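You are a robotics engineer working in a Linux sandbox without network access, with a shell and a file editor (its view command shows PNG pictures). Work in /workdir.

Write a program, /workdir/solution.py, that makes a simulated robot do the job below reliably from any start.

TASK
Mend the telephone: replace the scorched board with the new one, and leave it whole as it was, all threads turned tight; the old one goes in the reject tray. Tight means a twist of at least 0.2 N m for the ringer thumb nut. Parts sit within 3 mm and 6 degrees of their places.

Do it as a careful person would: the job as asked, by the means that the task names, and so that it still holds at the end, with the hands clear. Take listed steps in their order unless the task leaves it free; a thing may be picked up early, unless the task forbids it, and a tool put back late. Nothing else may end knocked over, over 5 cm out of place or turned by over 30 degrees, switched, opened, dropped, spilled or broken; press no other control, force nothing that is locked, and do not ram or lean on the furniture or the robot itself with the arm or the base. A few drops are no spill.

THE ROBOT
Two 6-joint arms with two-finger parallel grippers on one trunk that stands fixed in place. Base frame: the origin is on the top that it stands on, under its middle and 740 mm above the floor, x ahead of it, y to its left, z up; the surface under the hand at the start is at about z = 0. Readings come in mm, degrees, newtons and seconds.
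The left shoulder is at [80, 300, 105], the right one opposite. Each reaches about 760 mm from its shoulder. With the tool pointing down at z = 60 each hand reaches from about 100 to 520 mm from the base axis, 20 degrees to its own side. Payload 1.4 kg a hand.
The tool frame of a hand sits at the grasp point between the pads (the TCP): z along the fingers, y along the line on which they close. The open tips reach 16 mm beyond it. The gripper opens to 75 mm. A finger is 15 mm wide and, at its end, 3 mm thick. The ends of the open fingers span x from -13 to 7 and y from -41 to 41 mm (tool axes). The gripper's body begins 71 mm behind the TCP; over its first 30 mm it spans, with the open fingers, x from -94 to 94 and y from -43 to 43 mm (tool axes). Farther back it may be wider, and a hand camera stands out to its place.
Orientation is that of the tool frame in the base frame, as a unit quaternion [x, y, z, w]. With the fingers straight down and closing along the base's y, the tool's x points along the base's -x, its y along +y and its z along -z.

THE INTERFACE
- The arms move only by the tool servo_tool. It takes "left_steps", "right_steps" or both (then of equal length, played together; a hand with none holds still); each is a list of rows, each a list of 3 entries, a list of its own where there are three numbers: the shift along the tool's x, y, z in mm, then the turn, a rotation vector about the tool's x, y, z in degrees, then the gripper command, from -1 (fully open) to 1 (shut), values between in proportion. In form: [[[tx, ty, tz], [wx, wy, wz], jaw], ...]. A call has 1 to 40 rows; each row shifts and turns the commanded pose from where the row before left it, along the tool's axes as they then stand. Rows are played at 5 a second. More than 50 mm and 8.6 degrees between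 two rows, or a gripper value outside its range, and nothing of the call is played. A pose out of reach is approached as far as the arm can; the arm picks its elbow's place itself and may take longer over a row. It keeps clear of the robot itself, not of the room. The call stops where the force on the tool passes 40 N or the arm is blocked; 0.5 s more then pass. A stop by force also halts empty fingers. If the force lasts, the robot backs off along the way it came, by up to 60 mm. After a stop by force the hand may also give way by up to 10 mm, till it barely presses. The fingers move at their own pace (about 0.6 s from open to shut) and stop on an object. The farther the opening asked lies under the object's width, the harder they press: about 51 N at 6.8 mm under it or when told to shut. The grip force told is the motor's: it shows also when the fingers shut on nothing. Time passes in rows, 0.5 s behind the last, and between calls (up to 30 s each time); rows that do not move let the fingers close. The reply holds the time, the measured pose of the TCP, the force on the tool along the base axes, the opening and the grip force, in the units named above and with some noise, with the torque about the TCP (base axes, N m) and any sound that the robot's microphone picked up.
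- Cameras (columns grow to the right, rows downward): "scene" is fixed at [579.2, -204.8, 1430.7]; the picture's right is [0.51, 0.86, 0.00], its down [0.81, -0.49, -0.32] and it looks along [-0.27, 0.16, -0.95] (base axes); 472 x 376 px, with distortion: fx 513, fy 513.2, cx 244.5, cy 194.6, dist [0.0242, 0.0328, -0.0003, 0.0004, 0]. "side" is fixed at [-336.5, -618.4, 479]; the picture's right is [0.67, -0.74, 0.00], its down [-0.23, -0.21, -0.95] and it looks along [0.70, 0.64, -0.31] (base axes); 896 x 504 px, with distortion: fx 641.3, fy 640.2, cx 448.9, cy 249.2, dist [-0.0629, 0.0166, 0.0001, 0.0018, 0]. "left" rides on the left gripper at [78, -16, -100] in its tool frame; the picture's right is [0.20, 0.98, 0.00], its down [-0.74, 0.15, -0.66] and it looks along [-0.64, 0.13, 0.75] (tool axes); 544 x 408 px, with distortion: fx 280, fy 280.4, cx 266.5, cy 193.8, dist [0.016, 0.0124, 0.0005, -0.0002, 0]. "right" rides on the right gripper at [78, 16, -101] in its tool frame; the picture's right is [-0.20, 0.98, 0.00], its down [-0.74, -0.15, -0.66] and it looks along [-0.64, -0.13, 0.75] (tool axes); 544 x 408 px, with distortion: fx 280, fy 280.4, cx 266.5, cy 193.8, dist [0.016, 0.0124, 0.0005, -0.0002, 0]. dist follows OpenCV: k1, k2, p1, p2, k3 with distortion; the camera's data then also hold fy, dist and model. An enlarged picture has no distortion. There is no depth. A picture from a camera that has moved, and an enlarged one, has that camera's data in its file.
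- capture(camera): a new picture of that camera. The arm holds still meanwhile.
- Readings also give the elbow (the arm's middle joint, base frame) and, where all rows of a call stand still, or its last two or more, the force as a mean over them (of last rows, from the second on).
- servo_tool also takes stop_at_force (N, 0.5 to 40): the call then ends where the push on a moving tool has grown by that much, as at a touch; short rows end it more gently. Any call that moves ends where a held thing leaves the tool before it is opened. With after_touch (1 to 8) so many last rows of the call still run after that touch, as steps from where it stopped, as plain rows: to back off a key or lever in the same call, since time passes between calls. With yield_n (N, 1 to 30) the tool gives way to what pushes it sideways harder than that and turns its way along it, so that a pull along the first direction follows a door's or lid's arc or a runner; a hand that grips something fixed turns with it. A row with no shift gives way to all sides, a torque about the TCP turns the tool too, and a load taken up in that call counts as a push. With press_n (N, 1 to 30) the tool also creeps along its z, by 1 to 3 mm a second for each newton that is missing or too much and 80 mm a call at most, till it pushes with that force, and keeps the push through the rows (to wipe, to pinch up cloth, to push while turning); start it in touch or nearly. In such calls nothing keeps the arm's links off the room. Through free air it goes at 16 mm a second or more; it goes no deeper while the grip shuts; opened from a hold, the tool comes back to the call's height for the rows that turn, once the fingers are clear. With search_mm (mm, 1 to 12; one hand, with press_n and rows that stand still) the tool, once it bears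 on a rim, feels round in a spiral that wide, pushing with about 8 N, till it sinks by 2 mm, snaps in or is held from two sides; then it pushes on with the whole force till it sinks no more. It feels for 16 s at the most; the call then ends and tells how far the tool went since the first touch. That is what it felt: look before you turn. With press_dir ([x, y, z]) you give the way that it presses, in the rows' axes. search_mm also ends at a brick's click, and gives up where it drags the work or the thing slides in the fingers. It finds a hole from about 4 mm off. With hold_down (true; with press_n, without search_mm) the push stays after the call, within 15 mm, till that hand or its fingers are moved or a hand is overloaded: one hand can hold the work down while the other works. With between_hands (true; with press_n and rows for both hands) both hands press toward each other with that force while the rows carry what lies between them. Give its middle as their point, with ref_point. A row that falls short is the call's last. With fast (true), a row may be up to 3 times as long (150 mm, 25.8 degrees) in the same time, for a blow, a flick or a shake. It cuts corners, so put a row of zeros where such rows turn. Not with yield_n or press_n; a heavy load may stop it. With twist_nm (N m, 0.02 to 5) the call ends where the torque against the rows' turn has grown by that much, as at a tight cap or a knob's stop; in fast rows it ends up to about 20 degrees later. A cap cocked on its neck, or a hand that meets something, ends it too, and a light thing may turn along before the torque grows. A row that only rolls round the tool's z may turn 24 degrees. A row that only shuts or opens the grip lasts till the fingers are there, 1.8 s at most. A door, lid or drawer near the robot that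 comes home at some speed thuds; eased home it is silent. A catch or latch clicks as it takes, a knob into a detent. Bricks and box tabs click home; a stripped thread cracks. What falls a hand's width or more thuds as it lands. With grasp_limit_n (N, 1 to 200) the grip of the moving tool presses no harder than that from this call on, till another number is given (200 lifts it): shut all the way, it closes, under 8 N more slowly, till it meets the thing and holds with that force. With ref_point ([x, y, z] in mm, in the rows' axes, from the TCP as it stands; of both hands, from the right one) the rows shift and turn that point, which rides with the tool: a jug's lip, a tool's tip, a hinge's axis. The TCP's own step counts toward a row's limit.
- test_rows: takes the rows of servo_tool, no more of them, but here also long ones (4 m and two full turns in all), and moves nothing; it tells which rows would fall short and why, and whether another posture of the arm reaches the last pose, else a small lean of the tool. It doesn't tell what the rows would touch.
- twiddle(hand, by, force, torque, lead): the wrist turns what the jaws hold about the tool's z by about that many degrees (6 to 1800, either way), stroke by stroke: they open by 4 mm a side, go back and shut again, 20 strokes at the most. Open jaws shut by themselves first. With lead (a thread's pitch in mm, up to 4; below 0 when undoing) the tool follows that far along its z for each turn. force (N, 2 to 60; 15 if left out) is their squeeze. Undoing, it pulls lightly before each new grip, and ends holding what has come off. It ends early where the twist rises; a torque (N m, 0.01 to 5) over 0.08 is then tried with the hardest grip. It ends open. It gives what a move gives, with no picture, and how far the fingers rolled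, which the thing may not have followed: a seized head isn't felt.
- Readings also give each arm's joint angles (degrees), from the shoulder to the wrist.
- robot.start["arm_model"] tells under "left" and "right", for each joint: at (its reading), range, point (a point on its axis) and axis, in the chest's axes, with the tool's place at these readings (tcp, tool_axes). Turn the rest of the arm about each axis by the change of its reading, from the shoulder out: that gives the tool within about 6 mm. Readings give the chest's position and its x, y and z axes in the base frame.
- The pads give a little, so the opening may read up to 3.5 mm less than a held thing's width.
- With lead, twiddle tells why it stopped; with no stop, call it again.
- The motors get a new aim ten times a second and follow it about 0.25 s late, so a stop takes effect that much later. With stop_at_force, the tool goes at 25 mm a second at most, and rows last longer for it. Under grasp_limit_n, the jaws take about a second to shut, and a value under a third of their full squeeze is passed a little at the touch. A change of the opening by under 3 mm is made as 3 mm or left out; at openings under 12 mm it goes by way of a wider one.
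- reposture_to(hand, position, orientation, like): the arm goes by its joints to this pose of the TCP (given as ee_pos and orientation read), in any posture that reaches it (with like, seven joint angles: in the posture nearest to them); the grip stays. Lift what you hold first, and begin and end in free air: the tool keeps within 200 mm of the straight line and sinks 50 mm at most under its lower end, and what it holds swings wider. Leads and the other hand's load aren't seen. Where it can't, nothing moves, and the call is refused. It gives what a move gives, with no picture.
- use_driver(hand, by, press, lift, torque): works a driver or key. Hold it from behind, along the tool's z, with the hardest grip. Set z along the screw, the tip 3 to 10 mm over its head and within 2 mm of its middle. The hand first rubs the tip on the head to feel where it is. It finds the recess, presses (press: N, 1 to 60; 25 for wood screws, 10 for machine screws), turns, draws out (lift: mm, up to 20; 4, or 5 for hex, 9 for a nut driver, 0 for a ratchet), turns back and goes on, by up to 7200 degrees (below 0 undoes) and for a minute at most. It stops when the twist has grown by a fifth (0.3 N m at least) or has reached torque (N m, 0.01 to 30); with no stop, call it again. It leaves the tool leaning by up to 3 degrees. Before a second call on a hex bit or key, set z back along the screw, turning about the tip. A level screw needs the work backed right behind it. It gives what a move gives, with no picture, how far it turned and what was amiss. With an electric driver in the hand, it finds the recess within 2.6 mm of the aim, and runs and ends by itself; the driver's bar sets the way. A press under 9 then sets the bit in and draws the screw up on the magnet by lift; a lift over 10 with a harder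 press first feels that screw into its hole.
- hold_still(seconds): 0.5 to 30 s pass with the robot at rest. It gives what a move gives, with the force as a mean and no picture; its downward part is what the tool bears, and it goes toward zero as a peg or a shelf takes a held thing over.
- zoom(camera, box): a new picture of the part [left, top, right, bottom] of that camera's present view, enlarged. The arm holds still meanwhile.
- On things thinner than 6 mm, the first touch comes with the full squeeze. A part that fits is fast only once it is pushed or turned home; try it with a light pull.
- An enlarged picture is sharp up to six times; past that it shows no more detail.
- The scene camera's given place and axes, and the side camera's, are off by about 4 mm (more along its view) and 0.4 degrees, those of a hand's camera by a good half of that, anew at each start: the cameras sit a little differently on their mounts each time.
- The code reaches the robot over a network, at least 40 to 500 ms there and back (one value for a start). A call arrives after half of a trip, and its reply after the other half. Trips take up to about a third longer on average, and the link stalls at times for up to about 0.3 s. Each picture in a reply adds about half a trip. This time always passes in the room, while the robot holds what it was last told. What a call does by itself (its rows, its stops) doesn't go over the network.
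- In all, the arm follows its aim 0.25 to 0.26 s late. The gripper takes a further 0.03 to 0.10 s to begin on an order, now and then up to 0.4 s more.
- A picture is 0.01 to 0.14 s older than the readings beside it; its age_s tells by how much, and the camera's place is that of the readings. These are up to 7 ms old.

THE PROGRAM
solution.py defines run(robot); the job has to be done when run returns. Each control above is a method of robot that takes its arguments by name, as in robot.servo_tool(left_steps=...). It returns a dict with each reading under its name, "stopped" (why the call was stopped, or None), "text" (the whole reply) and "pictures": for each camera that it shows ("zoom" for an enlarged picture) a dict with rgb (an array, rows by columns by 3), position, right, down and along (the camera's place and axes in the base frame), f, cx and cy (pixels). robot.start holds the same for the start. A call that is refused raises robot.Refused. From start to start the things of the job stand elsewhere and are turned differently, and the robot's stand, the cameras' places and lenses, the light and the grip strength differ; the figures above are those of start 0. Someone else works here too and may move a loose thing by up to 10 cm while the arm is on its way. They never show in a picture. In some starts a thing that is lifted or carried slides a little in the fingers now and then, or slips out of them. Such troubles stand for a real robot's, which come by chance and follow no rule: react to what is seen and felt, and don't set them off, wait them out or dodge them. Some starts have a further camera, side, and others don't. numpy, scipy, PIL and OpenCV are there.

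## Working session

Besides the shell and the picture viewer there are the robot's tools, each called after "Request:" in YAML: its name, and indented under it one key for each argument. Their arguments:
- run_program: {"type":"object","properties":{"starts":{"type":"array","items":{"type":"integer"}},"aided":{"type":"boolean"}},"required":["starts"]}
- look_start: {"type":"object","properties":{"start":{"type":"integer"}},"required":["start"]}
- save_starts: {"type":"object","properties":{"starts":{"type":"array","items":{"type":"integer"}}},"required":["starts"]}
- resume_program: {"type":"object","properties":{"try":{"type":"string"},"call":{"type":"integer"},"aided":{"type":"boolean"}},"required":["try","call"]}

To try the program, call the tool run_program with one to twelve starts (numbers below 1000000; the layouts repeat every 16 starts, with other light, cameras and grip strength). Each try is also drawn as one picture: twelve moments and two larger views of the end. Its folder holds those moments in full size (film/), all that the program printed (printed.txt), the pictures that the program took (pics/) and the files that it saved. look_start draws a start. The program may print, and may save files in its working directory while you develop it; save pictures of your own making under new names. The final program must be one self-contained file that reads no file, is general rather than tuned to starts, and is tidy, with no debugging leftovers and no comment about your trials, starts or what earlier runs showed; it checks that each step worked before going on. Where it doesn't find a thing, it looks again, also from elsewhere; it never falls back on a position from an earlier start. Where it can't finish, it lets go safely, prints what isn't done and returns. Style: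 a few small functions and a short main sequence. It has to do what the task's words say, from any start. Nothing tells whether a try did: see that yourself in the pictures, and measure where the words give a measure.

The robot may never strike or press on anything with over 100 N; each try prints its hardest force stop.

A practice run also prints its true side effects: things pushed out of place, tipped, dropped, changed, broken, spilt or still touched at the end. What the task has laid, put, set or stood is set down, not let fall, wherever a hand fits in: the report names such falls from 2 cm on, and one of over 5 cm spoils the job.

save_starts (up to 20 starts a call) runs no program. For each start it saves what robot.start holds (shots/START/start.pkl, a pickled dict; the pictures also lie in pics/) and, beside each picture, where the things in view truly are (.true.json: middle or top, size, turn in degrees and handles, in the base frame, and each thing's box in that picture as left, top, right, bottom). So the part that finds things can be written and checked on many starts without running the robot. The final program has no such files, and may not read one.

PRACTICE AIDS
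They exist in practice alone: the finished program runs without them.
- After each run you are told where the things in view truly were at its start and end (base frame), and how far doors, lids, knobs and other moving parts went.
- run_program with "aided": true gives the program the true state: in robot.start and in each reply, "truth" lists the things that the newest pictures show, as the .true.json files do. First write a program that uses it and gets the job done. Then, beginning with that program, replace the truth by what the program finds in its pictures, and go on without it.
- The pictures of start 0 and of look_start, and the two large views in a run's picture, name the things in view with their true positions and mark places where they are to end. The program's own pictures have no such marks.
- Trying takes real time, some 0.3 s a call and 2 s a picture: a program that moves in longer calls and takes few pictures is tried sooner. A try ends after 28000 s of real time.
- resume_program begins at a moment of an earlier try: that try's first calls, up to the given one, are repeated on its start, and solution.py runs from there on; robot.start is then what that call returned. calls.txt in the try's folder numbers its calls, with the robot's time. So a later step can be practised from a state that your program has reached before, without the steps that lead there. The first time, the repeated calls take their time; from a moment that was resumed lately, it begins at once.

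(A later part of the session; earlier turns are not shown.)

```bash
cd /workdir; cat dev/p3_arm.py dev/p4_bench.py
```

```text
# ---------------------------------------------------------------- the arms
# Joints: azimuth, shoulder, elbow, wrist pitch, wrist swing, roll.

JOINT_LIMITS = np.array([[-140, -70, 22, -88, -75, -118], [140, 100, 170, 88, 75, 118]])
FRICTION = np.array([0.1, 0.25, 0.1, 0.13, 0.14, 0.1])
STIFFNESS = np.array([80, 80, 80, 10, 10, 10])
MOST_DROOP = np.array([12, 12, 20, 4, 4, 4])
# How far the readings may be off: at the joints, at the tool, at the foot; last, the place of the thing looked at.
DOUBT = np.r_[np.full(6, 2.0), 2, 2, 2, 0.7, 0.7, 0.7, 10, 10, 4, 1, 1, 1.5, 0, 0, 0]
WIDEST, ARM_BALLS = 75, 12


def links(q):
    """Poses of upper arm, forearm, wrist and tool, seen from the arm's foot; q may be a stack."""
    q = np.moveaxis(q, -1, 0)
    upper = spin(2, q[0]) @ frame((20, 0, 105)) @ spin(1, q[1])
    fore = upper @ frame((0, 0, 264)) @ spin(1, q[2] - 90)
    wrist = fore @ frame((245, 0, 60)) @ spin(1, q[3] + 90)
    return upper, fore, wrist, wrist @ frame((0, 0, 74)) @ spin(0, -q[4]) @ spin(2, q[5]) @ frame((44, 0, 166.25))


def joints(M):
    """The inverse of links for a tool pose or a stack of them; NaN where it is out of reach."""
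    x, z = M[..., :3, 0], M[..., :3, 2]
    wrist = M[..., :3, 3] - 166.25 * z - 44 * x
    azimuth = np.arctan2(wrist[..., 1], wrist[..., 0])
    out, across = (np.stack([np.cos(a), np.sin(a), 0 * a], -1) for a in (azimuth, azimuth + np.pi / 2))
    pitch = np.arctan2((z * out).sum(-1), z[..., 2]) % (2 * np.pi)
    unrolled = np.cross(across, np.sin(pitch)[..., None] * out + np.multiply.outer(np.cos(pitch), (0, 0, 1)))
    roll = np.arctan2((np.cross(unrolled, x) * z).sum(-1), (unrolled * x).sum(-1))
    r, h = (wrist * out).sum(-1) - 74 * np.sin(pitch) - 20, wrist[..., 2] - 74 * np.cos(pitch) - 105
    span, upper, fore = np.hypot(r, h), 264, np.hypot(245, 60)
    with np.errstate(invalid="ignore"):
        shoulder = np.arctan2(r, h) - np.arccos((upper ** 2 + span ** 2 - fore ** 2) / (2 * upper * span))
        elbow = np.pi - np.arccos((upper ** 2 + fore ** 2 - span ** 2) / (2 * upper * fore)) + np.arctan2(60, 245)
    return np.degrees(np.stack([azimuth, shoulder, elbow, pitch - shoulder - elbow, np.arcsin((z * across).sum(-1)), roll], -1))


def leeway(q):
    """Degrees left to the nearest joint limit; below zero where there is no such posture."""
    return np.nan_to_num(np.minimum(q - JOINT_LIMITS[0], JOINT_LIMITS[1] - q).min(-1), nan=-99)


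def give(q):
    """How far the joints' aims must lie beyond their posture to press the tool down with one newton."""
    lever = (links(q + np.degrees(1e-4) * np.eye(6))[-1][:, 2, 3] - links(q)[-1][2, 3]) * 10
    return -np.degrees(lever / STIFFNESS)


def finely(path, step):
    """A path through postures, filled in so that no joint moves by more than step at once."""
    legs = [np.linspace(a, b, int(abs(b - a).max() / step) + 2)[1:] for a, b in zip(path, path[1:])]
    return np.vstack([path[0]] + legs)


def paced(path, pace):
    """Postures along a path, one for each row, starting and ending gently; pace is the longest shift in a row."""
    path = finely(path, 2)
    M = links(path)[-1]
    turn = np.degrees(np.arccos(np.clip(((M[1:, :3, :3] * M[:-1, :3, :3]).sum((1, 2)) - 1) / 2, -1, 1)))
    rows = np.r_[0, np.cumsum(np.hypot(norm(np.diff(M[:, :3, 3], axis=0), axis=1) / pace, turn / min(pace / 2, 7.5)))]
    t = np.arange(1, np.ceil(rows[-1]) + 5)
    done = np.cumsum(np.minimum(np.minimum(t / 2, t[::-1] / 5), 1))
    return np.transpose([np.interp(done / done[-1] * rows[-1], rows, joint) for joint in path.T])


class Arm:
    """One arm with its hand and camera. Postures are as the motors read them; poses are as the camera finds them."""

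    def __init__(self, robot, side):
        self.robot, self.side, self.sign = robot, side, 1 if side == "left" else -1
        self.foot = frame((60, 300 * self.sign, 0))
        self.errors, self.doubt, self.mark, self.trained = np.zeros(21), np.diag(DOUBT ** 2), None, False
        self.lead, self.skew, self.droop, self.push = np.zeros(6), np.zeros(6), np.zeros(6), 0
        self.jaws, self.held, self.grip, self.in_hand = WIDEST, None, None, None
        self.last_view, self.likeness, self.heard = None, 0, ""
        self.aim = self.note(robot.start)
        self.goal = self.home = self.q
        self.mount = frame((77, -16.3 * self.sign, -100.5))
        self.mount[:3, :3] = self.aim[:3, :3].T @ View(robot.start["pictures"][side]).pose[:3, :3]

    def note(self, reply):
        read = frame(reply[self.side + "_ee_pos"])
        read[:3, :3] = Rotation.from_quat(reply[self.side + "_orientation"]).as_matrix()
        q = joints(inv(self.foot) @ read)
        self.q = np.where(np.isnan(q), np.delete(reply[self.side + "_joint angles"], 2), q)
        self.opening, self.force, self.torque = (np.array(reply[f"{self.side}_{key}"]) for key in ("opening", "force", "ft_torque"))
        return read

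    def pose(self, q=None, errors=None):
        q, e = self.q if q is None else q, self.errors if errors is None else errors
        return self.foot @ motion(e[12:18]) @ links(q + e[:6])[-1] @ motion(e[6:12])

    def posture(self, M):
        return joints(inv(self.foot @ motion(self.errors[12:18])) @ M @ inv(motion(self.errors[6:12]))) - self.errors[:6]

    def balls(self, q):
        """Balls (x, y, z, radius) that cover the moving links, the hand last, for a posture or a stack of them."""
        def chain(first, last, count):
            return np.linspace(first, last, count)

        half = self.jaws / 2
        hand = [chain((-44, 0, -160, 42), (-44, 0, -125, 42), 2), chain((10, 0, -125, 14), (78, -16 * self.sign, -105, 24), 4)]
        for s in (-1, 1):
            hand += [chain((-70, s * 20, -92, 28), (-15, s * 20, -92, 28), 3), [(-72, s * (half + 10), -66, 24)],
                     chain((-1, s * (half + 2), 11, 6), (-27, s * (half + 8), -58, 28), 6)]
        parts = [chain((0, 0, 130, 48), (0, 0, 264, 56), 3), np.vstack([chain((0, 0, 55, 60), (245, 0, 60, 44), 6)]),
                 np.vstack([chain((0, 0, 0, 46), (0, 0, 74, 46), 2), [(-62, 0, 70, 44)]]), np.vstack(hand)]
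        poses = [self.foot @ motion(self.errors[12:18]) @ M for M in links(q + self.errors[:6])]
        return np.concatenate([np.concatenate([put(M, B[:, :3]), B[:, 3:] + np.zeros(M.shape[:-2] + (1, 1))], -1) for M, B in zip(poses, parts)], -2)

    def play(self, postures, free, **limits):
        """Send one row for each posture, aiming past it by the joints' friction and droop. Gives why the arm stopped, if it did."""
        if leeway(np.array(postures)).min() < -8:
            raise Trouble("the place is out of reach")
        for first in range(0, len(postures), 40):
            rows = []
            for q in postures[first:first + 40]:
                self.lead = np.where(abs(q - self.goal) > 0.01, np.sign(q - self.goal) * FRICTION, self.lead)
                row = change(self.aim, nudged(self.foot @ links(q + self.lead + self.push * give(q))[-1], self.skew + self.droop))
                row = (row / max(1, norm(row[:3]) / 49, norm(row[3:]) / 8.4)).round(1)
                rows.append([row[:3].tolist(), row[3:].tolist(), float(1 - 2 * self.jaws / WIDEST)])
                self.aim, self.goal = self.aim @ motion(row), q
            reply = self.robot.servo_tool(**{self.side + "_steps": rows}, **limits)
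            read = self.note(reply)
            self.heard += reply["text"].partition("heard:")[2]
            if reply["stopped"] or "out of reach" in reply["text"] and has_moved(read, self.aim, 25, 8):
                self.aim, self.goal, self.push = read, self.q, 0
                self.lead, self.skew, self.droop = np.zeros((3, 6))
                return reply["stopped"] or "out of reach"
        if free:
            droop = np.clip(self.droop + nudge_between(read, self.foot @ links(self.goal)[-1]), -MOST_DROOP, MOST_DROOP)
            lasting = 0 if self.held or norm(droop[:3]) > 9 else 0.3
            self.skew, self.droop, self.goal = self.skew + lasting * droop, (1 - lasting) * droop, self.q

    def follow(self, path, pace=35, free=True):
        """Move through postures. In a free move the hand touches nothing, so what it falls short by is droop."""
        path = np.vstack([self.goal, path])
        if leeway(path[1:]).min() < 0:
            raise Trouble("the way is out of reach")
        stopped = self.play(paced(path, pace), free)
        if stopped:
            raise Trouble(f"the {self.side} arm was stopped: {stopped}")

    def glide(self, M, pace=15, free=True):
        """Move the tool along a straight line."""
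        start = self.pose(self.goal)
        way = change(start, M)
        self.follow(self.posture(np.array([start @ motion(way * t) for t in np.linspace(0, 1, 9)[1:]])), pace, free)

    def settle(self, M, mm):
        """Glide to a pose and take out what the joints fall short by."""
        if has_moved(self.pose(self.goal), M, 3, 2):
            self.glide(M)
        wanted = self.posture(M)
        for _ in range(6):
            if is_at(self.pose(), M, mm):
                return
            self.play([np.where(abs(wanted - self.q) > 0.05, wanted, self.goal)], True)

    def relax(self):
        """Stop pushing and bearing, without moving."""
        self.goal, self.lead, self.droop = self.q, np.zeros(6), np.zeros(6)
        self.press(0)

    def press(self, force):
        self.push = force
        self.play([self.goal] * 3, False)

    def open_to(self, width):
        self.jaws = width
        self.play([self.goal], False)

    def view(self):
        """A new picture of the hand's camera, with the hand itself masked out."""
        M = self.pose()
        view = View(self.robot.capture(camera=self.side)["pictures"][self.side], M @ self.mount)
        view.cover(put(M, box(70, 160, -90, -56, -55)), 2)
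        self.last_view = view
        return view

    def load(self):
        """The pose of the thing in the hand."""
        return self.pose() @ self.in_hand

    def cargo(self):
        return self.held and (self.held, self.in_hand)

    def fingers(self):
        return Shape(finger_solids(self.opening)), self.pose()

    def find_fingers(self):
        """Correct the camera's place on the hand by where it sees the fingertips."""
        view, M, solids = self.view(), self.pose(), finger_solids(self.opening)
        found, _, quality = fit(view, Shape(solids[:2]), M, spread(2.5, 0.25, self.mount), [(Shape(solids[2:]), M)], reaches=(18, 12, 8, 4, 3))
        if quality > 0.25:
            self.mount = inv(found) @ view.pose

    def watch(self, name, M, doubt=(10, 10, 4)):
        """Take a thing at rest as the mark by which to learn; doubt is how far it may be shifted and turned from this pose."""
        self.mark, self.errors[18:] = (name, M), 0
        self.doubt[18:], self.doubt[:, 18:] = 0, 0
        self.doubt[18:, 18:] = np.diag(np.square(doubt))

    def expect(self):
        """Where the mark should appear, the covariance of that, and how it depends on the errors."""
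        def thing(e):
            return self.mark[1] @ frame((e[18], e[19], 0), e[20])

        def seen(e):
            return inv(self.pose(errors=e)) @ thing(e)

        self.doubt += np.diag((DOUBT / 100) ** 2)
        here = seen(self.errors)
        J = np.transpose([change(here, seen(self.errors + step)) for step in np.eye(21) * 0.01]) / 0.01
        return thing(self.errors), J @ self.doubt @ J.T + spread(0.4, 0.15, inv(here)) + spread(0.2, 0.15), J

    def learn(self, expected, cov, J, found, found_cov):
        """Correct the errors by a look at a thing. Gives the thing's pose as the corrected arm has it."""
        seen, gain = inv(self.pose()) @ found, self.doubt @ J.T @ inv(cov)
        self.errors = self.errors + gain @ change(expected, found)
        self.doubt = self.doubt - gain @ (cov - found_cov) @ gain.T
        return self.pose() @ seen


# ---------------------------------------------------------------- what is where

CELL = 10
GRID = np.stack(np.meshgrid(np.arange(-300, 900, CELL), np.arange(-1100, 1200, CELL), 0, indexing="ij"), -1)[:, :, 0].astype(float)
ALL_ROUND = np.arange(0, 360, 12)
HOME, FOLDED = np.array([0, -32, 105, 80, 0, 0]), np.array([0, -10, 100, 80, 0, 0])
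WHOLE_PHONE = {"base": np.eye(4), **{name: frame(seat) for name, seat in SEATS.items() if name != "new board"}}
LOW_THINGS = 45


class Bench:
    """The robot and what it knows: the poses of the things not in a hand, which sit in the telephone, where the table is bare."""

    def __init__(self, robot):
        self.robot, self.arms = robot, [Arm(robot, side) for side in ("left", "right")]
        self.poses, self.seated, self.strays = {}, set(WHOLE_PHONE), set()
        self.headroom, self.walls, self.places = None, None, {}
        self.chance = np.random.default_rng(0)

    def root(self, name):
        return "base" if name in self.seated else name

    def footing(self, name):
        """The level frame on the table under the pile that a thing lies in."""
        return level(self.poses[self.root(name)], 0)

    def pile(self, name):
        """The things that lie in one pile with this one, as poses on its footing."""
        return {n: inv(self.footing(name)) @ M for n, M in self.poses.items() if self.root(n) == self.root(name)}

    def shift(self, name, footing):
        self.poses.update({n: footing @ offset for n, offset in self.pile(name).items()})

    def holder(self, name):
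        return next((arm for arm in self.arms if arm.held == name), None)

    def seat(self, name):
        return self.poses["base"] @ frame(SEATS[name])

    def shapes(self, but=()):
        return [(SHAPES[name], M) for name, M in self.poses.items() if name not in but]

    def overview(self):
        """A new picture of the scene camera, with the robot and what it holds masked out."""
        view = View(self.robot.capture(camera="scene")["pictures"]["scene"])
        view.cover(lathe([(55, 0), (55, 60)]), 5)
        for arm in self.arms:
            view.cover(put(arm.foot, lathe([(50, 0), (55, 200)])), 5)
            view.cover(put(arm.foot, box(80, 200, 0, 3)), 5)
            for *centre, radius in arm.balls(arm.q):
                view.cover(centre + lathe([(1, 0)], sides=4), radius + 14)
            if arm.held:
                view.cover(put(arm.load(), SHAPES[arm.held].points), 15)
        return view

    def obstacles(self, arm, but):
        """Boxes (pose, low corner, high corner) that this arm has to keep clear of, the other arm being at home."""
        other = self.arms[arm is self.arms[0]]
        along = other.foot @ spin(2, other.home[0])
        balls = other.balls(other.home)
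        P, r = put(inv(along), balls[:, :3]), balls[:, 3:]
        return [(M, SHAPES[name].low, SHAPES[name].high) for name, M in self.poses.items() if name not in (*but, "leaflet")] + [
            (self.poses["leaflet"] @ SHEET, (-220, -10, 0), (220, 120, 310)), (np.eye(4), (-250, -55, 0), (55, 55, 800)),
            (np.eye(4), (-250, -150, 0), (15, 150, 160)),
            (frame((self.walls[0], 0, 0)), (0, -2000, 0), (500, 2000, 2000)), (frame((0, self.walls[1], 0)), (-2000, 0, 0), (2000, 500, 2000)),
            (along, (P - r).min(0), (P + r).max(0)), (other.foot, (-55, -55, 0), (55, 55, 300))]

    def room(self, arm, q, load=None, but=(), floor=LOW_THINGS):
        """The least gap between the arm, with its load (name, pose in hand), and all else, for each of a stack of postures."""
        balls = arm.balls(q)
        if load:
            shape = SHAPES[load[0]]
            points = put(arm.pose(q) @ load[1], shape.hull)
            balls = np.concatenate([balls, np.pad(points, ((0, 0), (0, 0), (0, 1)))], 1)
        own = gap(balls[:, ARM_BALLS:], arm.foot, (-56, -56, 0), (56, 56, 220))
        return np.min([gap(balls, *thing) for thing in self.obstacles(arm, but)] + [own, (balls[..., 2] - balls[..., 3]).min(1) - floor], axis=0)


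def gap(balls, M, low, high):
    P = put(inv(M), balls[..., :3])
    beyond = np.maximum(low - P, P - high)
    return (norm(np.maximum(beyond, 0), axis=-1) + np.minimum(beyond.max(-1), 0) - balls[..., 3]).min(-1)


def cells(name, M, margin):
    """The cells of the grid under and round a thing."""
    P = put(inv(M), GRID)[..., :2]
    return ((P > SHAPES[name].low[:2] - margin) & (P < SHAPES[name].high[:2] + margin)).all(2)


def bare_cells(view):
    """The cells of the grid that a scene picture shows to be bare table."""
    uv = view.pixels(GRID)
    shown, tones = view.shows(uv), sample(cv2.GaussianBlur(tone(view.rgb), (0, 0), 0.6), uv)
    near = tones[shown & (abs(GRID[..., :2] - (200, 0)) < (200, 500)).all(2)]
    usual = np.median(near[near[:, 2] < np.median(near[:, 2])], axis=0)
    bare = shown & (norm((tones - usual) * (0.25, 1, 1), axis=2) < 0.12)
    return cv2.morphologyEx(bare.astype(np.uint8), cv2.MORPH_OPEN, np.ones((3, 3))) > 0


def search(view, shape, centres, radius, others):
    """Look for a thing round each of these poses, from coarse to fine. Gives the best score and pose."""
    step = min(20, 0.3 * (shape.high - shape.low)[:2].min())
    found = sorted((scan(view, shape, M, radius, ALL_ROUND, step, others, 300) for M in centres), key=lambda match: -match[0])
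    found = [scan(view, shape, M, 2 * step, ALL_ROUND, step / 2, others, 500) for _, M in found[:3]]
    return scan(view, shape, max(found, key=lambda match: match[0])[1], step, np.arange(-9, 10, 3), step / 5, others, 800)


def look_round_arms(bench):
    """One scene picture, pieced together from several with the arms in different postures."""
    view = bench.overview()
    for arm in bench.arms:
        arm.home = HOME + (arm.q[0], 0, 0, 0, 0, 0)
        arm.follow([arm.q - (0, 12, 0, 0, 0, 0), arm.home])
    for swing in (35, 0):
        for arm in bench.arms:
            folded = FOLDED + (arm.home[0], 0, 0, 0, 0, 0)
            arm.follow([folded, folded - (swing * arm.sign, 0, 0, 0, 0, 0) if swing else arm.home])
        later = bench.overview()
        view.rgb, view.clear = np.where(later.clear[..., None], later.rgb, view.rgb), view.clear | later.clear
    return view


def open_table(bench, whole, unexplained, bare):
    """The bare cells, with the hidden ones among them that aren't near anything unknown."""
    def near(mask, distance):
        return cv2.distanceTransform((~mask).astype(np.uint8), cv2.DIST_L2, 5) * CELL < distance

    uv, by_leaflet = whole.pixels(GRID), put(inv(bench.poses["leaflet"]), GRID)
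    on_table = ((GRID >= GRID[bare].min(0)) & (GRID <= GRID[bare].max(0))).all(2) & (sample(whole.lit, uv, cv2.INTER_NEAREST) > 0)
    strange = cv2.morphologyEx((unexplained.shows(uv) & ~bare).astype(np.uint8), cv2.MORPH_OPEN, np.ones((3, 3))) > 0
    taken = [norm(GRID, axis=2) < 60, (abs(by_leaflet[..., 0]) < 215) & (by_leaflet[..., 1] > -96)]
    taken += [(abs(GRID - arm.foot[:3, 3])[..., :2] < (45, 105)).all(2) for arm in bench.arms]
    return (bare | (on_table & near(bare, 150) & ~near(strange, 60))) & ~np.any(taken, axis=0)


def find_leaflet(bench, whole, view):
    """The leaflet stands behind the telephone, often half hidden: take the place where both its colour and its edges fit best."""
    shape, others, middle = SHAPES["leaflet"], bench.shapes(), (bench.walls[0] - 160, bench.poses["base"][1, 3], 0)
    guesses = [scan(view, shape, frame((0, y, 0)) @ frame(middle, -90), 150, [turn], 12, others, 300)
               for y, turn in product((-200, 0, 200), range(-20, 21, 5))]
    matches = [fit(whole, shape, M, spread((40, 40, 0.1), (0.01, 0.01, 5)), others, reaches=(16, 10, 6, 3))
               for _, M in sorted(guesses, key=lambda guess: -guess[0])[:14]]
    return level(max(matches, key=lambda match: match[2] * scan(view, shape, match[0], 0, [0], 2, others)[0])[0], 0)


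def survey(bench):
    """Find the things, the bare table and the walls at its far edges. What doesn't show well is noted to be searched for."""
    reach = np.vstack([arm.balls(arm.q) for arm in bench.arms])
    whole = look_round_arms(bench)
    bare, view = bare_cells(whole), copy(whole)
    low, high = GRID[bare].min(0), GRID[bare].max(0)
    bench.walls = np.maximum(high[:2], (reach[:, :2] + reach[:, 3:]).max(0))
    view.clear = view.clear & view.region(rect(*(high - low)[:2], 0, *(high + low)[:2] / 2), 0)
    tiles = [frame((x, y, 0)) for x in (130, 400) for y in np.arange(-540, 1000, 270)]
    for pile in ({"tray": np.eye(4)}, {"pad": np.eye(4), "new board": frame((0, 0, 8))}, WHOLE_PHONE):
        shape = joined(pile)
        score, M = search(view, shape, tiles, 200, bench.shapes())
        M = level(fit(whole, shape, M, spread((15, 15, 0.1), (0.01, 0.01, 6)), bench.shapes(), reaches=(10, 6, 3))[0], 0)
        bench.poses.update({name: M @ offset for name, offset in pile.items()})
        bench.strays |= {bench.root(name) for name in pile if score < 0.5}
        view.cover(put(M, shape.points), 15)
    board = fit(whole, SHAPES["new board"], bench.poses["new board"], spread((5, 5, 0.1), (0.01, 0.01, 4)), reaches=(4, 3))[0]
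    bench.poses.update({"new board": level(board, 8), "leaflet": find_leaflet(bench, whole, view)})
    view.cover(put(bench.poses["leaflet"], SHAPES["leaflet"].points), 15)
    bench.headroom = np.where(open_table(bench, whole, view, bare), 999, 0)
```

```bash
cd /workdir; cat dev/p5_plan.py
```

```text
# ---------------------------------------------------------------- choosing grips, places and ways

PAD = np.array([-3, 0, 10])
ON_ITS_SIDE, STANDING_UP = frame((0, 0, 6.6)) @ spin(1, 78), (36, 42, 48)
BOARD_GRIPS = [((0, 7.8, 13), heading, 27.7 if heading % 180 else 21.5, 44) for heading in (0, 90, 180, 270)]
NUT_HEAD, NUT_WIDTH, NUT_WIDE = (0, 0, 30), 23.5, 44
NUT_GRIPS = [(NUT_HEAD, heading, NUT_WIDTH, NUT_WIDE) for heading in range(0, 360, 60)]
# Where the pads touch, the hand's heading, the thing's width there, and how wide the jaws open for it.
GRIPS = {"handset": [((0, 0, 34), heading, 34.4, 52) for heading in (0, 180)],
         "housing": [((0, 52, 72), heading, 21.3, 32) for heading in (0, 180)],
         "keypad": [((0, 0, 17), heading, 55.2, 72) for heading in (90, 270)],
         "ringer": [((x, 0, 11), heading, 41, 54) for x in (-22.4, 22.4) for heading in (0, 180)],
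         "scorched board": BOARD_GRIPS, "new board": BOARD_GRIPS, "left nut": NUT_GRIPS, "right nut": NUT_GRIPS}
TAKEN_OFF = ("handset", "housing", "keypad", *NUTS, "ringer", "scorched board")
BULKY_FIRST = ("scorched board", "new board", "housing", "handset", "keypad", "ringer", *NUTS)
LEAST_LIFT, NEAR, STEEP, STEEPEST = {"handset": 47, "housing": 58, "keypad": 42}, 18, 30, 48
Grip, Move = namedtuple("Grip", "arm hand width wide tilt"), namedtuple("Move", "cost grip goal")
Sweep = namedtuple("Sweep", "cost low high arm tilt")


def hand_at(point, heading, tilt):
    return tool(point, heading, tilt) @ frame(-PAD)


def has_fallen(bench, name):
    return name in NUTS and name in bench.poses and lean_of(bench.poses[name]) > 45


def grips(bench, name, steepest):
    """All ways to hold an upright thing, with the hand's pose in the thing's frame."""
    for arm, tilt, (point, heading, width, wide) in product(bench.arms, range(0, 1 + (steepest if "board" in name else STEEP), 6), GRIPS[name]):
        between_cradles = frame((7 - 0.33 * tilt if name == "housing" else 0, 0, 0))
        yield Grip(arm, hand_at(point, heading, tilt) @ between_cradles, width, wide, tilt)


def fallen_grips(bench, tilts):
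    """Ways to hold a nut that lies on its side: across its head, or by its two ends. It can be stood up if the tilt is small enough."""
    for arm, tilt, side in product(bench.arms, tilts, (-1, 1)):
        for turn in (0, -12, 12):
            yield Grip(arm, hand_at(NUT_HEAD, 90 - 90 * side + turn, side * tilt), NUT_WIDTH, NUT_WIDE, tilt)
        if tilt >= 78:
            yield Grip(arm, frame((-3, 0, 17.5)) @ spin(1, -90) @ hand_at((0, 0, 0), 90 * side, tilt - 78), 35, 55, tilt)


def hover(arm, name, M, hand):
    """The hand's pose over its grip on a thing, or a stack of them: well up or, where reach is short, just clear and leaning outward."""
    best, point = raised(M, np.maximum(73 - M[..., 2, 3], 58)) @ hand, (M @ hand)[..., :3, 3]
    outward = frame(point, np.degrees(np.arctan2(point[..., 1] - arm.foot[1, 3], point[..., 0] - arm.foot[0, 3])))
    for lean in (0, 2, 4, 6, 8):
        short = leeway(arm.posture(best)) < 6
        if short.any():
            leaning = outward @ spin(1, -lean) @ inv(outward) @ M
            lift = M[..., 2, 3] + LEAST_LIFT.get(name, 32) - put(leaning, SHAPES[name].hull)[..., 2].min(-1)
            best = np.where(short[..., None, None], raised(leaning, lift) @ hand, best)
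    return best


def effort(bench, name, grip, poses, among=()):
    """How awkward it is to have a thing at each of these poses and to lift it from there; inf where it can't be done."""
    arm, cost, but = grip.arm, np.full(len(poses), np.inf), (name, "pad", *among)
    low, near, clear = (arm.posture(raised(poses, lift) @ grip.hand) for lift in (0, NEAR, LEAST_LIFT.get(name, 32)))
    high = arm.posture(hover(arm, name, poses, grip.hand))
    can = (leeway(np.array([low, near, high])).min(0) > 3) & ((poses @ grip.hand)[:, 2, 2] < -0.6)
    if can.any():
        room = np.minimum(bench.room(arm, low[can], None, but, -99), bench.room(arm, high[can], (name, inv(grip.hand)), but, -99))
        spare, reach = leeway(np.array([low[can], clear[can]])).min(0), norm(poses[can, :2, 3] - arm.foot[:2, 3], axis=1)
        cost[can] = np.clip(14 - spare, 0, 20) / 4 + np.maximum(30 - room, 0) / 10 + reach / 400 + (grip.tilt / 25) ** 2
        cost[can] += np.where(room > 6, 0, np.inf)
    return cost


def choose_sweep(bench, name, arm, tilt):
    """The best run of headings, in the telephone's frame, for turning a nut with this arm and tilt."""
    headings, sweeps = np.arange(0, 720, 10), [Sweep(np.inf, 0, 0, arm, tilt)]
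    hands = bench.seat(name) @ spin(2, headings) @ hand_at(NUT_HEAD, 0, tilt)
    q = arm.posture(hands)
    spare = np.minimum(leeway(q), leeway(arm.posture(raised(hands, NEAR))))
    can = spare > 5
    if can.any():
        can[can] = bench.room(arm, q[can], None, (*bench.seated, name, "pad"), -99) > 8
    for run in (slice(first, first + count) for first, count in product(range(36), (19, 16, 13, 10, 7))):
        if can[run].all():
            sway, roll = abs(np.diff(q[run, :3], axis=0)).mean(), abs(q[run, 5].mean())
            sweeps.append(Sweep(80 / len(q[run]) + 2 * sway + max(14 - spare[run].min(), 0) / 4 + roll / 100, *headings[run][[0, -1]], arm, tilt))
    return min(sweeps)


def usable(bench, name, steepest):
    """The grips in which a thing can be had now, each with its effort; that of a nut includes the turning."""
    holder = bench.holder(name)
    if holder:
        return [(0, holder.grip._replace(hand=inv(holder.in_hand)))]
    fallen = has_fallen(bench, name)
    all_grips = fallen_grips(bench, (*STANDING_UP, 54, 66, 78, 90, 102, 114)) if fallen else grips(bench, name, steepest)
    ways = [(effort(bench, name, grip, bench.poses[name][None], bench.pile(name))[0], grip) for grip in all_grips]
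    if name in NUTS and not fallen:
        turning = {way: choose_sweep(bench, name, *way).cost for way in {(grip.arm, grip.tilt) for _, grip in ways}}
        ways = [(cost + turning[grip.arm, grip.tilt], grip) for cost, grip in ways]
    return [way for way in ways if way[0] < np.inf]


def alike(name, M):
    """The poses in which a thing looks the same as at this one."""
    return M @ spin(2, np.arange(0, 360, 30 if name in NUTS and lean_of(M) < 45 else 360))


def goals_of(bench, name):
    """The poses in which a thing may end, and the things among which it then lies."""
    if name == "scorched board":
        return np.array([bench.poses["tray"] @ frame((0, 0, 4), yaw) for yaw in (0, 180, -12, 12, 168, 192)]), ["tray"]
    return alike(name, bench.seat(name)), bench.seated


def choose_grip(bench, name, goals, among=(), steepest=STEEP):
    """The easiest way to bring a thing to one of the goals in one grip."""
    best = Move(np.inf, None, None)
    for now, grip in usable(bench, name, steepest):
        if now < best.cost:
            cost = now + effort(bench, name, grip, goals, among)
            if cost.min() < best.cost:
                best = Move(cost.min(), grip, goals[cost.argmin()])
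    return best


def free_room(bench, name, poses):
    """How far a thing on the table at each of these poses is from the nearest cell that isn't free."""
    free = bench.headroom > SHAPES[name].high[2]
    for other, M in bench.poses.items():
        if other != name and other != "leaflet":
            free &= ~cells(other, M, 0)
    room = cv2.distanceTransform(free.astype(np.uint8), cv2.DIST_L2, 5) * CELL - CELL / 2
    return sample(room, (put(poses, SHAPES[name].hull) - GRID[0, 0])[..., 1::-1] / CELL).min(1)


def choose_spot(bench, name, whim, on_its_side=False):
    """The easiest way to put a thing down on the table so that it can be brought to its goal, or stood up, from there."""
    near = GRID[(bench.headroom > 0) & (norm(GRID - bench.poses["base"][:3, 3], axis=2) < 700)]
    poses = frame(bench.chance.choice(near, 30000) + bench.chance.uniform(-5, 5, (30000, 3)) * (1, 1, 0), bench.chance.uniform(0, 360, 30000))
    poses = poses @ ON_ITS_SIDE if on_its_side else poses
    room = free_room(bench, name, poses)
    cost = np.maximum(25 + 0.4 * SHAPES[name].high[2] - room, 0) / 12 + norm(poses[:, :3, 3] - bench.poses["base"][:3, 3], axis=1) / 300
    poses, cost = poses[room > 12][:600], cost[room > 12][:600]
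    bringers = usable(bench, name, STEEPEST)
    if on_its_side:
        takers = [(0, grip) for grip in fallen_grips(bench, STANDING_UP)]
    else:
        takers = [(effort(bench, name, grip, *goals_of(bench, name)).min(), grip) for grip in grips(bench, name, STEEP)]
    there, back = (np.array([first + effort(bench, name, grip, poses) for first, grip in ways if first < np.inf]) for ways in (bringers, takers))
    cost = cost + there.min(0, initial=np.inf) + back.min(0, initial=np.inf) + whim * bench.chance.random(len(poses))
    if np.isfinite(cost).any():
        return Move(cost.min(), bringers[there[:, cost.argmin()].argmin()][1], poses[cost.argmin()])
    if name in NUTS and not on_its_side and any(grip.tilt > STEEPEST for _, grip in bringers):
        return choose_spot(bench, name, whim, on_its_side=True)
    return Move(np.inf, None, None)


def headroom_left(bench, name, move):
    """How tall a thing may be in each cell if this move is to stay possible."""
    headroom, arm = np.where(cells(name, move.goal, 0), 0, bench.headroom), move.grip.arm
    for M in (bench.poses.get(name, move.goal), move.goal):
        for *centre, radius in arm.balls(arm.posture(M @ move.grip.hand))[ARM_BALLS:]:
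            under = norm(GRID[..., :2] - centre[:2], axis=2) < radius
            headroom[under] = np.minimum(headroom[under], centre[2] - radius - 10)
    return headroom


def needs_regrip(bench, name):
    """Whether a thing has to be put down on the way to its goal; a nut can be started only from a true grip."""
    holder = bench.holder(name)
    if name in NUTS and holder:
        return holder.grip.tilt > STEEP or has_moved(inv(holder.in_hand), holder.grip.hand, 4.5, 6)
    return has_fallen(bench, name) or choose_grip(bench, name, *goals_of(bench, name)).cost > (12 if "board" in name else 99)


def draft(bench, names, whim):
    """A place on the table for each of these things that needs one, or None. A board needs one if no single grip will do."""
    then, places = copy(bench), {}
    for name in sorted(names, key=BULKY_FIRST.index):
        gone = set(names[:names.index(name)])
        then.poses = {**{n: M for n, M in bench.poses.items() if n not in gone}, **{n: M for n, M in places.items() if n in gone}}
        then.seated = bench.seated - gone
        if "board" not in name or bench.holder(name) or needs_regrip(then, name):
            move = choose_spot(then, name, whim)
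            if not move.grip:
                return None
            if name != "new board":
                then.headroom = headroom_left(then, name, move)
            places[name], then.poses[name], then.seated = move.goal, move.goal, then.seated - {name}
        if "board" in name and not bench.holder(name):
            then.headroom = headroom_left(then, name, choose_grip(then, name, *goals_of(then, name)))
    return places


def plan_places(bench, first):
    """Share out the table among this thing and those that have yet to be taken off the telephone."""
    names = [first] + [name for name in TAKEN_OFF if name != first and {name, "scorched board"} <= bench.seated]
    for whim in (0, 2, 4, 6, 8, 10):
        places = draft(bench, names, whim)
        if places is not None:
            bench.places = places
            return
    raise Trouble("there is no room on the table")


def way_aside(bench, name):
    """The move that takes a thing to its place on the table, with the places shared out anew if that one won't do."""
    for anew in (has_fallen(bench, name), True):
        if anew:
            plan_places(bench, name)
        if name in bench.places and free_room(bench, name, bench.places[name][None])[0] > 4:
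            move = choose_grip(bench, name, alike(name, bench.places[name]), steepest=STEEPEST)
            if move.grip:
                return move
    raise Trouble(f"there is no place for the {name}")


def find_way(bench, arm, goal):
    """Postures that lead to the goal clear of everything: straight there, or by others tried from both ends."""
    start, load = arm.goal, arm.cargo()
    ends = np.array([start, goal])
    at_ends = bench.room(arm, ends, load)

    def clear(a, b):
        q = finely([a, b], 3)
        needed = np.minimum(18, (at_ends - 3 + 0.6 * abs(q[:, None, :4] - ends[:, :4]).max(2)).min(1))
        return (bench.room(arm, q, load) > needed).all()

    def extended(ways, via):
        nearest = sorted(ways[1:], key=lambda way: norm(way[-1] - via))[:2]
        return next((way + [via] for way in ways[:1] + nearest if clear(way[-1], via)), None)

    if clear(start, goal):
        return [goal]
    vias = start + bench.chance.uniform(-0.1, 1.1, (1500, 6)) * (goal - start)
    vias[:, 1:4] += bench.chance.uniform(0, 1, (1500, 1)) * (HOME - vias)[:, 1:4]
    vias += bench.chance.normal(0, 12, vias.shape)
    vias = vias[leeway(vias) > 3]
    vias = vias[bench.room(arm, vias, load) > 20]
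    trees = [[start]], [[goal]]
    for via in vias[np.argsort(norm(vias[:, None] - ends, axis=2).sum(1))]:
        out, back = (extended(ways, via) for ways in trees)
        if out and back:
            return out[1:] + back[-2::-1]
        for ways, way in zip(trees, (out, back)):
            ways += [way] if way else []
    raise Trouble(f"there is no clear way for the {arm.side} arm")


def go_home(bench, arm):
    if abs(arm.q - arm.home).max() > 3:
        arm.follow(find_way(bench, arm, arm.home))


def travel(bench, arm, goal):
    """Bring an arm to a posture, the other one having made room."""
    go_home(bench, bench.arms[arm is bench.arms[0]])
    if leeway(goal) < 0:
        raise Trouble("the place is out of reach")
    arm.follow(find_way(bench, arm, goal), 25 if arm.held else 35)


def viewpoints(bench, arm, point, near, far):
    """Postures, well clear of everything, in which the hand's camera has this point in view beyond the fingers."""
    q = bench.chance.uniform((-40, -35, 40, 30, -25, -100), (40, 50, 140, 84, 25, 100), (40000, 6))
    q[:, 0] += np.degrees(np.arctan2(*(point - arm.foot[:3, 3])[1::-1]))
    hands = arm.pose(q)
    x, y, depth = put(inv(hands @ arm.mount), point).T
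    q = q[(abs(x) < 0.45 * depth) & (abs(y + 0.32 * depth) < 0.2 * depth) & (depth > near) & (depth < far) & (hands[:, 2, 2] < -0.75) & (leeway(q) > 3)]
    q = q[:400]
    return q[bench.room(arm, q, arm.cargo()) > 40] if len(q) else q
```

```bash
cd /workdir; sed -n 1,330p dev/p6_skills.py
```

```text
# ---------------------------------------------------------------- looking with a hand's camera

def around(bench, arm, but):
    """All that may hide something from the hand's camera, as (shape, pose)."""
    held = [(SHAPES[arm.held], arm.load())] if arm.held and arm.held not in but else []
    return bench.shapes((*but, "tray", "pad")) + [arm.fingers()] + held


def recognise(view, shape, expected, cov, others):
    """The pose of a thing at rest that may have been moved from where it is expected, or None."""
    still = fit(view, shape, expected, cov, others, reaches=(5, 3, 3))
    sure_still = support(view, shape, still, others)
    loose, size, M = cov + spread((10, 10, 0), (0, 0, 6)), (shape.high - shape.low)[:2].min(), still[0]
    if still[2] < 0.42 or sure_still < 2:
        far = scan(view, shape, expected, 130, range(-60, 61, 10), min(11, size / 5), others, 250)[1]
        starts = [expected, scan(view, shape, expected, 30, range(-10, 11, 5), 3, others)[1], scan(view, shape, far, 12, range(-6, 7, 3), 2, others)[1]]
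        starts += [home_in(view, shape, near, loose, others) for near in (expected, far)]
        matches = [fit(view, shape, start, loose, others, reaches=(12, 8, 5, 3)) for start in starts]
        M = max(matches, key=lambda match: match[2] * support(view, shape, (match[0], None, 0.3), others))[0]
    moved = best_fit(view, shape, level(M, expected[2, 3]), loose, others, M @ frame(hops(4, 7)))
    sure_moved = support(view, shape, moved, others)
    if max(sure_still, sure_moved) > 1:
        return (still if sure_still > max(1, 0.9 * sure_moved) else moved)[0]
    return None


def look(bench, arm, name, view=None, just_seen=False):
    """Find a thing at rest, by the whole pile that it lies in, and learn the arm's errors from it. Gives the thing's pose."""
    view, root, pile = view or arm.view(), bench.root(name), bench.pile(name)
    shape, others = joined(pile), around(bench, arm, pile)
    if not arm.mark or arm.mark[0] != root:
        arm.watch(root, bench.footing(name))
    expected, cov, J = arm.expect()
    rough = expected if just_seen else recognise(view, shape, expected, cov, others)
    if rough is None:
        raise Lost(root)
    if root in NUTS and not has_fallen(bench, root):
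        rough = rough @ spin(2, yaw_of(expected) - yaw_of(rough))
    off = change(expected, rough)
    if off @ np.linalg.solve(cov + spread(1, 0.3), off) > 30:
        if root == "new board" and arm.trained and has_moved(expected, rough, 25, 15):
            raise Lost(root)
        arm.watch(root, level(rough, 0))
        expected, cov, J = arm.expect()
    found, found_cov, edges = fit(view, shape, expected, cov, others, rough, (4, 3))
    if edges < 0.2 and just_seen:
        return bench.poses[name]
    if edges < 0.2:
        raise Lost(root)
    M = arm.learn(expected, cov, J, found, found_cov)
    view.pose = arm.pose() @ arm.mount
    bench.shift(name, level(M, 0))
    return M @ pile[name]


def see_held(bench, arm, view):
    """Find how the thing in the hand sits between the fingers now, searching more widely if it has slid."""
    shape, M, pads, fingers = SHAPES[arm.held], arm.load(), inv(arm.in_hand) @ frame(PAD), [arm.fingers()]
    firm = spread((1.5, 0.7, 1.5), (1, 2, 1), pads)
    match = max((fit(view, shape, M, firm, fingers, reaches=reaches) for reaches in ((4, 3), (12, 6, 3))), key=lambda match: match[2])
    if match[2] < 0.8 * arm.likeness or has_moved(M, match[0], 3, 3):
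        slides = [M @ pads @ motion((x, 0, z, 0, turn, 0)) @ inv(pads) for x, z, turn in product((-8, -4, 0, 4, 8), (-4, 0, 4, 8), range(-18, 19, 6))]
        match = best_fit(view, shape, M, spread((6, 0.7, 6), (1.5, 10, 1.5), pads), fingers, [match[0], *slides])
    arm.in_hand, arm.likeness = inv(arm.pose()) @ match[0], match[2]


def look_with_load(bench, arm, name, just_seen=False):
    view = arm.view()
    see_held(bench, arm, view)
    return look(bench, arm, name, view, just_seen)


def sight(bench, arm, q, name, alone):
    """How many points of the edges of a thing, or its pile, the camera would see in this posture, along x or y, whichever are fewer."""
    then, view, pile = copy(arm), copy(arm.last_view), bench.pile(name)
    then.q, view.pose, pile = q, arm.pose(q) @ arm.mount, {name: pile[name]} if alone else pile
    return abs(outline(view, joined(pile), bench.footing(name), around(bench, then, pile))[1][:, :2]).sum(0).min()


def find_vantage(bench, arm, name, near, alone=False):
    """Take the hand to a place near this pose, as far to one side as its camera needs to see a thing well."""
    aside = bench.chance.uniform((-300, -300, 0, -90), (300, 300, 120, 90), (1500, 4)) * np.linspace(0, 1, 1500)[:, None] ** 0.4
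    q = arm.posture(frame(near[:3, 3] + aside[:, :3], aside[:, 3]) @ frame(-near[:3, 3]) @ near)
    q = q[leeway(q) > 3]
    q = q[bench.room(arm, q, arm.cargo()) > 15]
    if not len(q):
        raise Trouble(f"the {name} is out of reach")
    q = q[::len(q) // 120 + 1]
    cost = norm((q - np.nan_to_num(arm.posture(near))) * (1, 1, 1, 1, 1, 0.4), axis=1) / 7
    travel(bench, arm, q[np.argmax([min(sight(bench, arm, one, name, alone), 70) for one in q] - cost)])


def look_past_load(bench, arm, name, goal):
    """Carry the thing in the hand toward a goal, and look from there at the thing named."""
    find_vantage(bench, arm, name, hover(arm, arm.held, goal, inv(arm.in_hand)))
    look_with_load(bench, arm, name)


def look_round(bench, arm, point, count, near=200, far=330):
    """Take the hand to several places, each unlike the others, from which its camera sees this point; pause at each."""
    postures, been = viewpoints(bench, arm, point, near, far), []
    for _ in range(min(count, len(postures))):
        novelty = np.min([norm(postures - q, axis=1) for q in been], axis=0, initial=80) if been else 0
        travel(bench, arm, postures[(novelty - norm(postures - arm.q, axis=1) / 10).argmax()])
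        been.append(arm.q)
        yield arm.view()


def train(bench, arm, name):
    """Before an arm's first use, learn its errors by looking at one thing from several sides; the looks have to agree."""
    if not arm.trained:
        arm.errors, arm.doubt = np.zeros(21), np.diag(DOUBT ** 2)
        arm.find_fingers()
        arm.watch(name, bench.footing(name), (3, 3, 1.2))
        mark = arm.mark
        for view in look_round(bench, arm, put(bench.poses[name], (0, 0, 20)), 3):
            look(bench, arm, name, view)
            if arm.mark is not mark:
                raise Lost(name)
        arm.trained = True


def check_way_round(bench, arm, name):
    """A board looks much the same from afar when turned end for end; tell which it is by the last picture."""
    M, others = bench.poses[name], around(bench, arm, [name])
    as_thought, turned = (best_fit(arm.last_view, SHAPES[name], N, spread(2, 1), others, [N])[2] for N in (M, M @ spin(2, 180)))
    if turned > as_thought:
        bench.poses[name], arm.mark = M @ spin(2, 180), None
        raise Trouble(f"the {name} lies the other way round")


def lying(name):
    """The ways in which a thing may lie after a fall."""
    return [np.eye(4)] + [ON_ITS_SIDE] * (name in NUTS)


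def at_rest(name, M, floor):
    """The pose in which a thing, let go at this pose, lies on a level floor."""
    if name in NUTS and lean_of(M) > 45:
        return level(M @ spin(1, -90), floor) @ ON_ITS_SIDE
    return level(M, floor)


def floor_under(bench, name, M):
    """The height of the tray's floor, the pad or the table under a thing at this pose."""
    for holder, height in (("tray", 4), ("pad", 8)):
        if name not in ("base", "tray") and (abs(put(inv(bench.poses[holder]), M[:3, 3])) < SHAPES[holder].high)[:2].all():
            return height
    return 0


def identify(bench, arm, view, pile, near):
    """Search a close picture for a pile that lies flat or, less likely, on other things. Gives how sure the match is, and its pose."""
    name, shape, others, matches = next(iter(pile)), joined(pile), around(bench, arm, pile), []
    for height in (0, 20, 45, 70) if arm.trained and name not in ("base", "tray") else (0,):
        loose = spread((10, 10, 12), (10, 10, 8))
        M = fit(view, shape, search(view, shape, [raised(near, height)], 110, [])[1], loose, others, reaches=(16, 12, 8, 5, 3))[0]
        match = best_fit(view, shape, M, loose, others, M @ frame(hops(4, 7)))
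        flat = level(match[0], floor_under(bench, name, match[0]))
        matches.append((0.8 * support(view, shape, match, others), match[0] if arm.trained else flat))
        match = fit(view, shape, flat, spread((10, 10, 1.5), (1, 1, 8)), others, match[0], (5, 3, 3))
        matches.append((support(view, shape, match, others), level(match[0], flat[2, 3])))
    return max(matches, key=lambda match: match[0])


def find_again(bench, name):
    """Search for a thing that has been moved or has fallen: from above for where to look, and there with the hands' cameras."""
    last, pile = bench.footing(name), bench.pile(name)
    piles = [pile] if name == "base" else [{name: M} for M in lying(name)]
    for radius in (130, 300, 700):
        for arm in bench.arms:
            go_home(bench, arm)
        above = bench.overview()
        for shape, M in bench.shapes((*pile, "tray", "pad")):
            above.cover(put(M, shape.points), 0)
        score, guess = max((search(above, joined(way), [last], radius, []) for way in piles), key=lambda match: match[0])
        if score > 0.65 and name in ("base", "tray"):
            bench.shift(name, guess)
            return bench.strays.discard(name)
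        for near in (guess, last):
            arm = min(bench.arms, key=lambda arm: norm((arm.foot - near)[:2, 3]) + 200 * (not arm.trained) + 400 * bool(arm.held))
            for view in look_round(bench, arm, put(near, (0, 0, 20)), 2, 220, 380):
                twins = [other for other in NUTS if name in NUTS and other in bench.poses and other not in bench.strays]
                for shape, M in around(bench, arm, set(bench.poses) - set(twins)):
                    for corners, _, _ in shape.solids:
                        view.cover(put(M, corners), 0)
                sure, M, way = max(((*identify(bench, arm, view, way, near), way) for way in piles), key=lambda match: match[0])
                if sure > 1.3:
                    bench.poses.update({n: M @ offset for n, offset in way.items()})
                    return bench.strays.discard(name)
    raise Trouble(f"the {name} can't be found")


# ---------------------------------------------------------------- taking and putting

def reach_for(bench, name, grip):
    """Bring the open fingers round a thing, by eye."""
    arm, planned = grip.arm, bench.poses[name]
    train(bench, arm, bench.root(name))
    arm.jaws = grip.wide
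    find_vantage(bench, arm, name, hover(arm, name, planned, grip.hand))
    look(bench, arm, name)
    if name == "new board":
        check_way_round(bench, arm, name)
    for _ in range(3):
        M = bench.poses[name]
        if has_moved(planned, M, 40, 12):
            raise Trouble(f"the {name} has been moved")
        travel(bench, arm, arm.posture(hover(arm, name, M, grip.hand)))
        if not has_moved(M, look(bench, arm, name), 5, 3):
            break
    planned = bench.poses[name]
    arm.glide(raised(planned, NEAR + 6) @ grip.hand)
    M = look(bench, arm, name)
    if has_moved(planned, M, 12, 8):
        raise Trouble(f"the {name} has been moved")
    if has_moved(arm.pose(), raised(M, NEAR + 6) @ grip.hand, 2.5, 2):
        arm.settle(raised(M, NEAR + 4) @ grip.hand, 1.5)
    arm.glide(M @ grip.hand, 8)
    if has_moved(arm.pose(), M @ grip.hand, 5, 3):
        arm.relax()
        raise Trouble(f"the fingers met something on the way to the {name}")
    arm.settle(M @ grip.hand, 1)


def shut_on(arm, name, width):
    arm.open_to(0)
    arm.mark = None
    if not width - 5 < arm.opening < width + 2.5:
        raise Trouble(f"the fingers missed the {name}")


def take(bench, name, grip, M):
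    """Note that the shut fingers hold a thing, which is at this pose."""
    arm = grip.arm
    arm.held, arm.grip, arm.in_hand, arm.likeness = name, grip, inv(arm.pose()) @ M, 0
    del bench.poses[name]
    bench.seated.discard(name)


def lift(bench, arm):
    M = arm.load()
    arm.glide(raised(arm.pose(), NEAR), 6, False)
    arm.settle(hover(arm, arm.held, M, inv(arm.in_hand)), 3)
    see_held(bench, arm, arm.view())


def pick(bench, name, grip):
    if not bench.holder(name):
        reach_for(bench, name, grip)
        shut_on(grip.arm, name, grip.width)
        take(bench, name, grip, look(bench, grip.arm, name))
        lift(bench, grip.arm)


def carry(bench, arm, goal):
    travel(bench, arm, arm.posture(hover(arm, arm.held, goal, inv(arm.in_hand))))


def touch_down(arm, M):
    """Lower the thing in the hand toward a pose till something holds it up. Gives how far above that pose it stopped."""
    for depth in (8, 14, 20):
        arm.glide(raised(M, -depth) @ inv(arm.in_hand), 6, False)
        above = arm.pose()[2, 3] - (M @ inv(arm.in_hand))[2, 3]
        if above + depth > 4:
            return above
    raise Trouble(f"nothing holds the {arm.held} up")


def release(bench, arm, floor):
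    """Open the fingers round a thing that stands by itself."""
    arm.relax()
    bench.poses[arm.held] = at_rest(arm.held, arm.load(), floor)
    arm.held = arm.mark = None
    arm.open_to(arm.grip.wide)


def withdraw(bench, arm, name):
    M, hand = bench.poses[name], inv(bench.poses[name]) @ arm.pose()
    arm.glide(raised(arm.pose(), NEAR), 8)
    arm.glide(hover(arm, name, M, hand))


def set_down(bench, arm, goal):
    """Stand the thing in the hand on the table or in the tray."""
    name = arm.held
    see_held(bench, arm, arm.view())
    arm.settle(raised(goal, 14) @ inv(arm.in_hand), 2.5)
    if touch_down(arm, goal) > 13:
        bench.headroom[cells(name, goal, 0)] = 0
        raise Trouble(f"something is in the way of the {name}")
    release(bench, arm, goal[2, 3] - ON_ITS_SIDE[2, 3] * (lean_of(goal) > 45))
    withdraw(bench, arm, name)
    look(bench, arm, name)


# ---------------------------------------------------------------- seating parts

def approach(bench, arm, offset):
    """Bring the part in the hand near this pose in the base's frame."""
    look_past_load(bench, arm, "base", bench.seat(arm.held) @ spin(2, yaw_of(offset)))
    carry(bench, arm, bench.seat(arm.held) @ spin(2, yaw_of(offset)))
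    arm.glide(bench.poses["base"] @ raised(offset, 2) @ inv(arm.in_hand), 10)


def line_up(bench, arm, offset):
    """Bring the part in the hand from near by to this pose in the base's frame, by eye. Gives the base's pose."""
    for _ in range(4):
        base = look_with_load(bench, arm, "base", just_seen=True)
        if is_at(arm.load(), base @ offset, 0.9):
            break
        arm.settle(base @ offset @ inv(arm.in_hand), 0.6)
    return base


def misfit(name, M, seat):
    """How far a part is off its seat: sideways, in turn, and upward at its highest corner."""
    offset, shape = inv(seat) @ M, SHAPES[name]
    return norm(offset[:2, 3]), abs(yaw_of(offset)), put(offset, shape.hull * (1, 1, 0))[:, 2].max()


def hops(step, count):
    """Sideways shifts on a honeycomb, from its middle outward."""
    shifts = np.array([(i + j / 2, j * 0.866, 0) for i, j in product(range(-3, 4), repeat=2)]) * step
    return shifts[np.argsort(norm(shifts, axis=1), kind="stable")][:count]


def lower_onto_base(bench, arm, aim):
    """Lower the part in the hand onto its seat in short stages, a little to one side after another if it stays up."""
    name = arm.held
```

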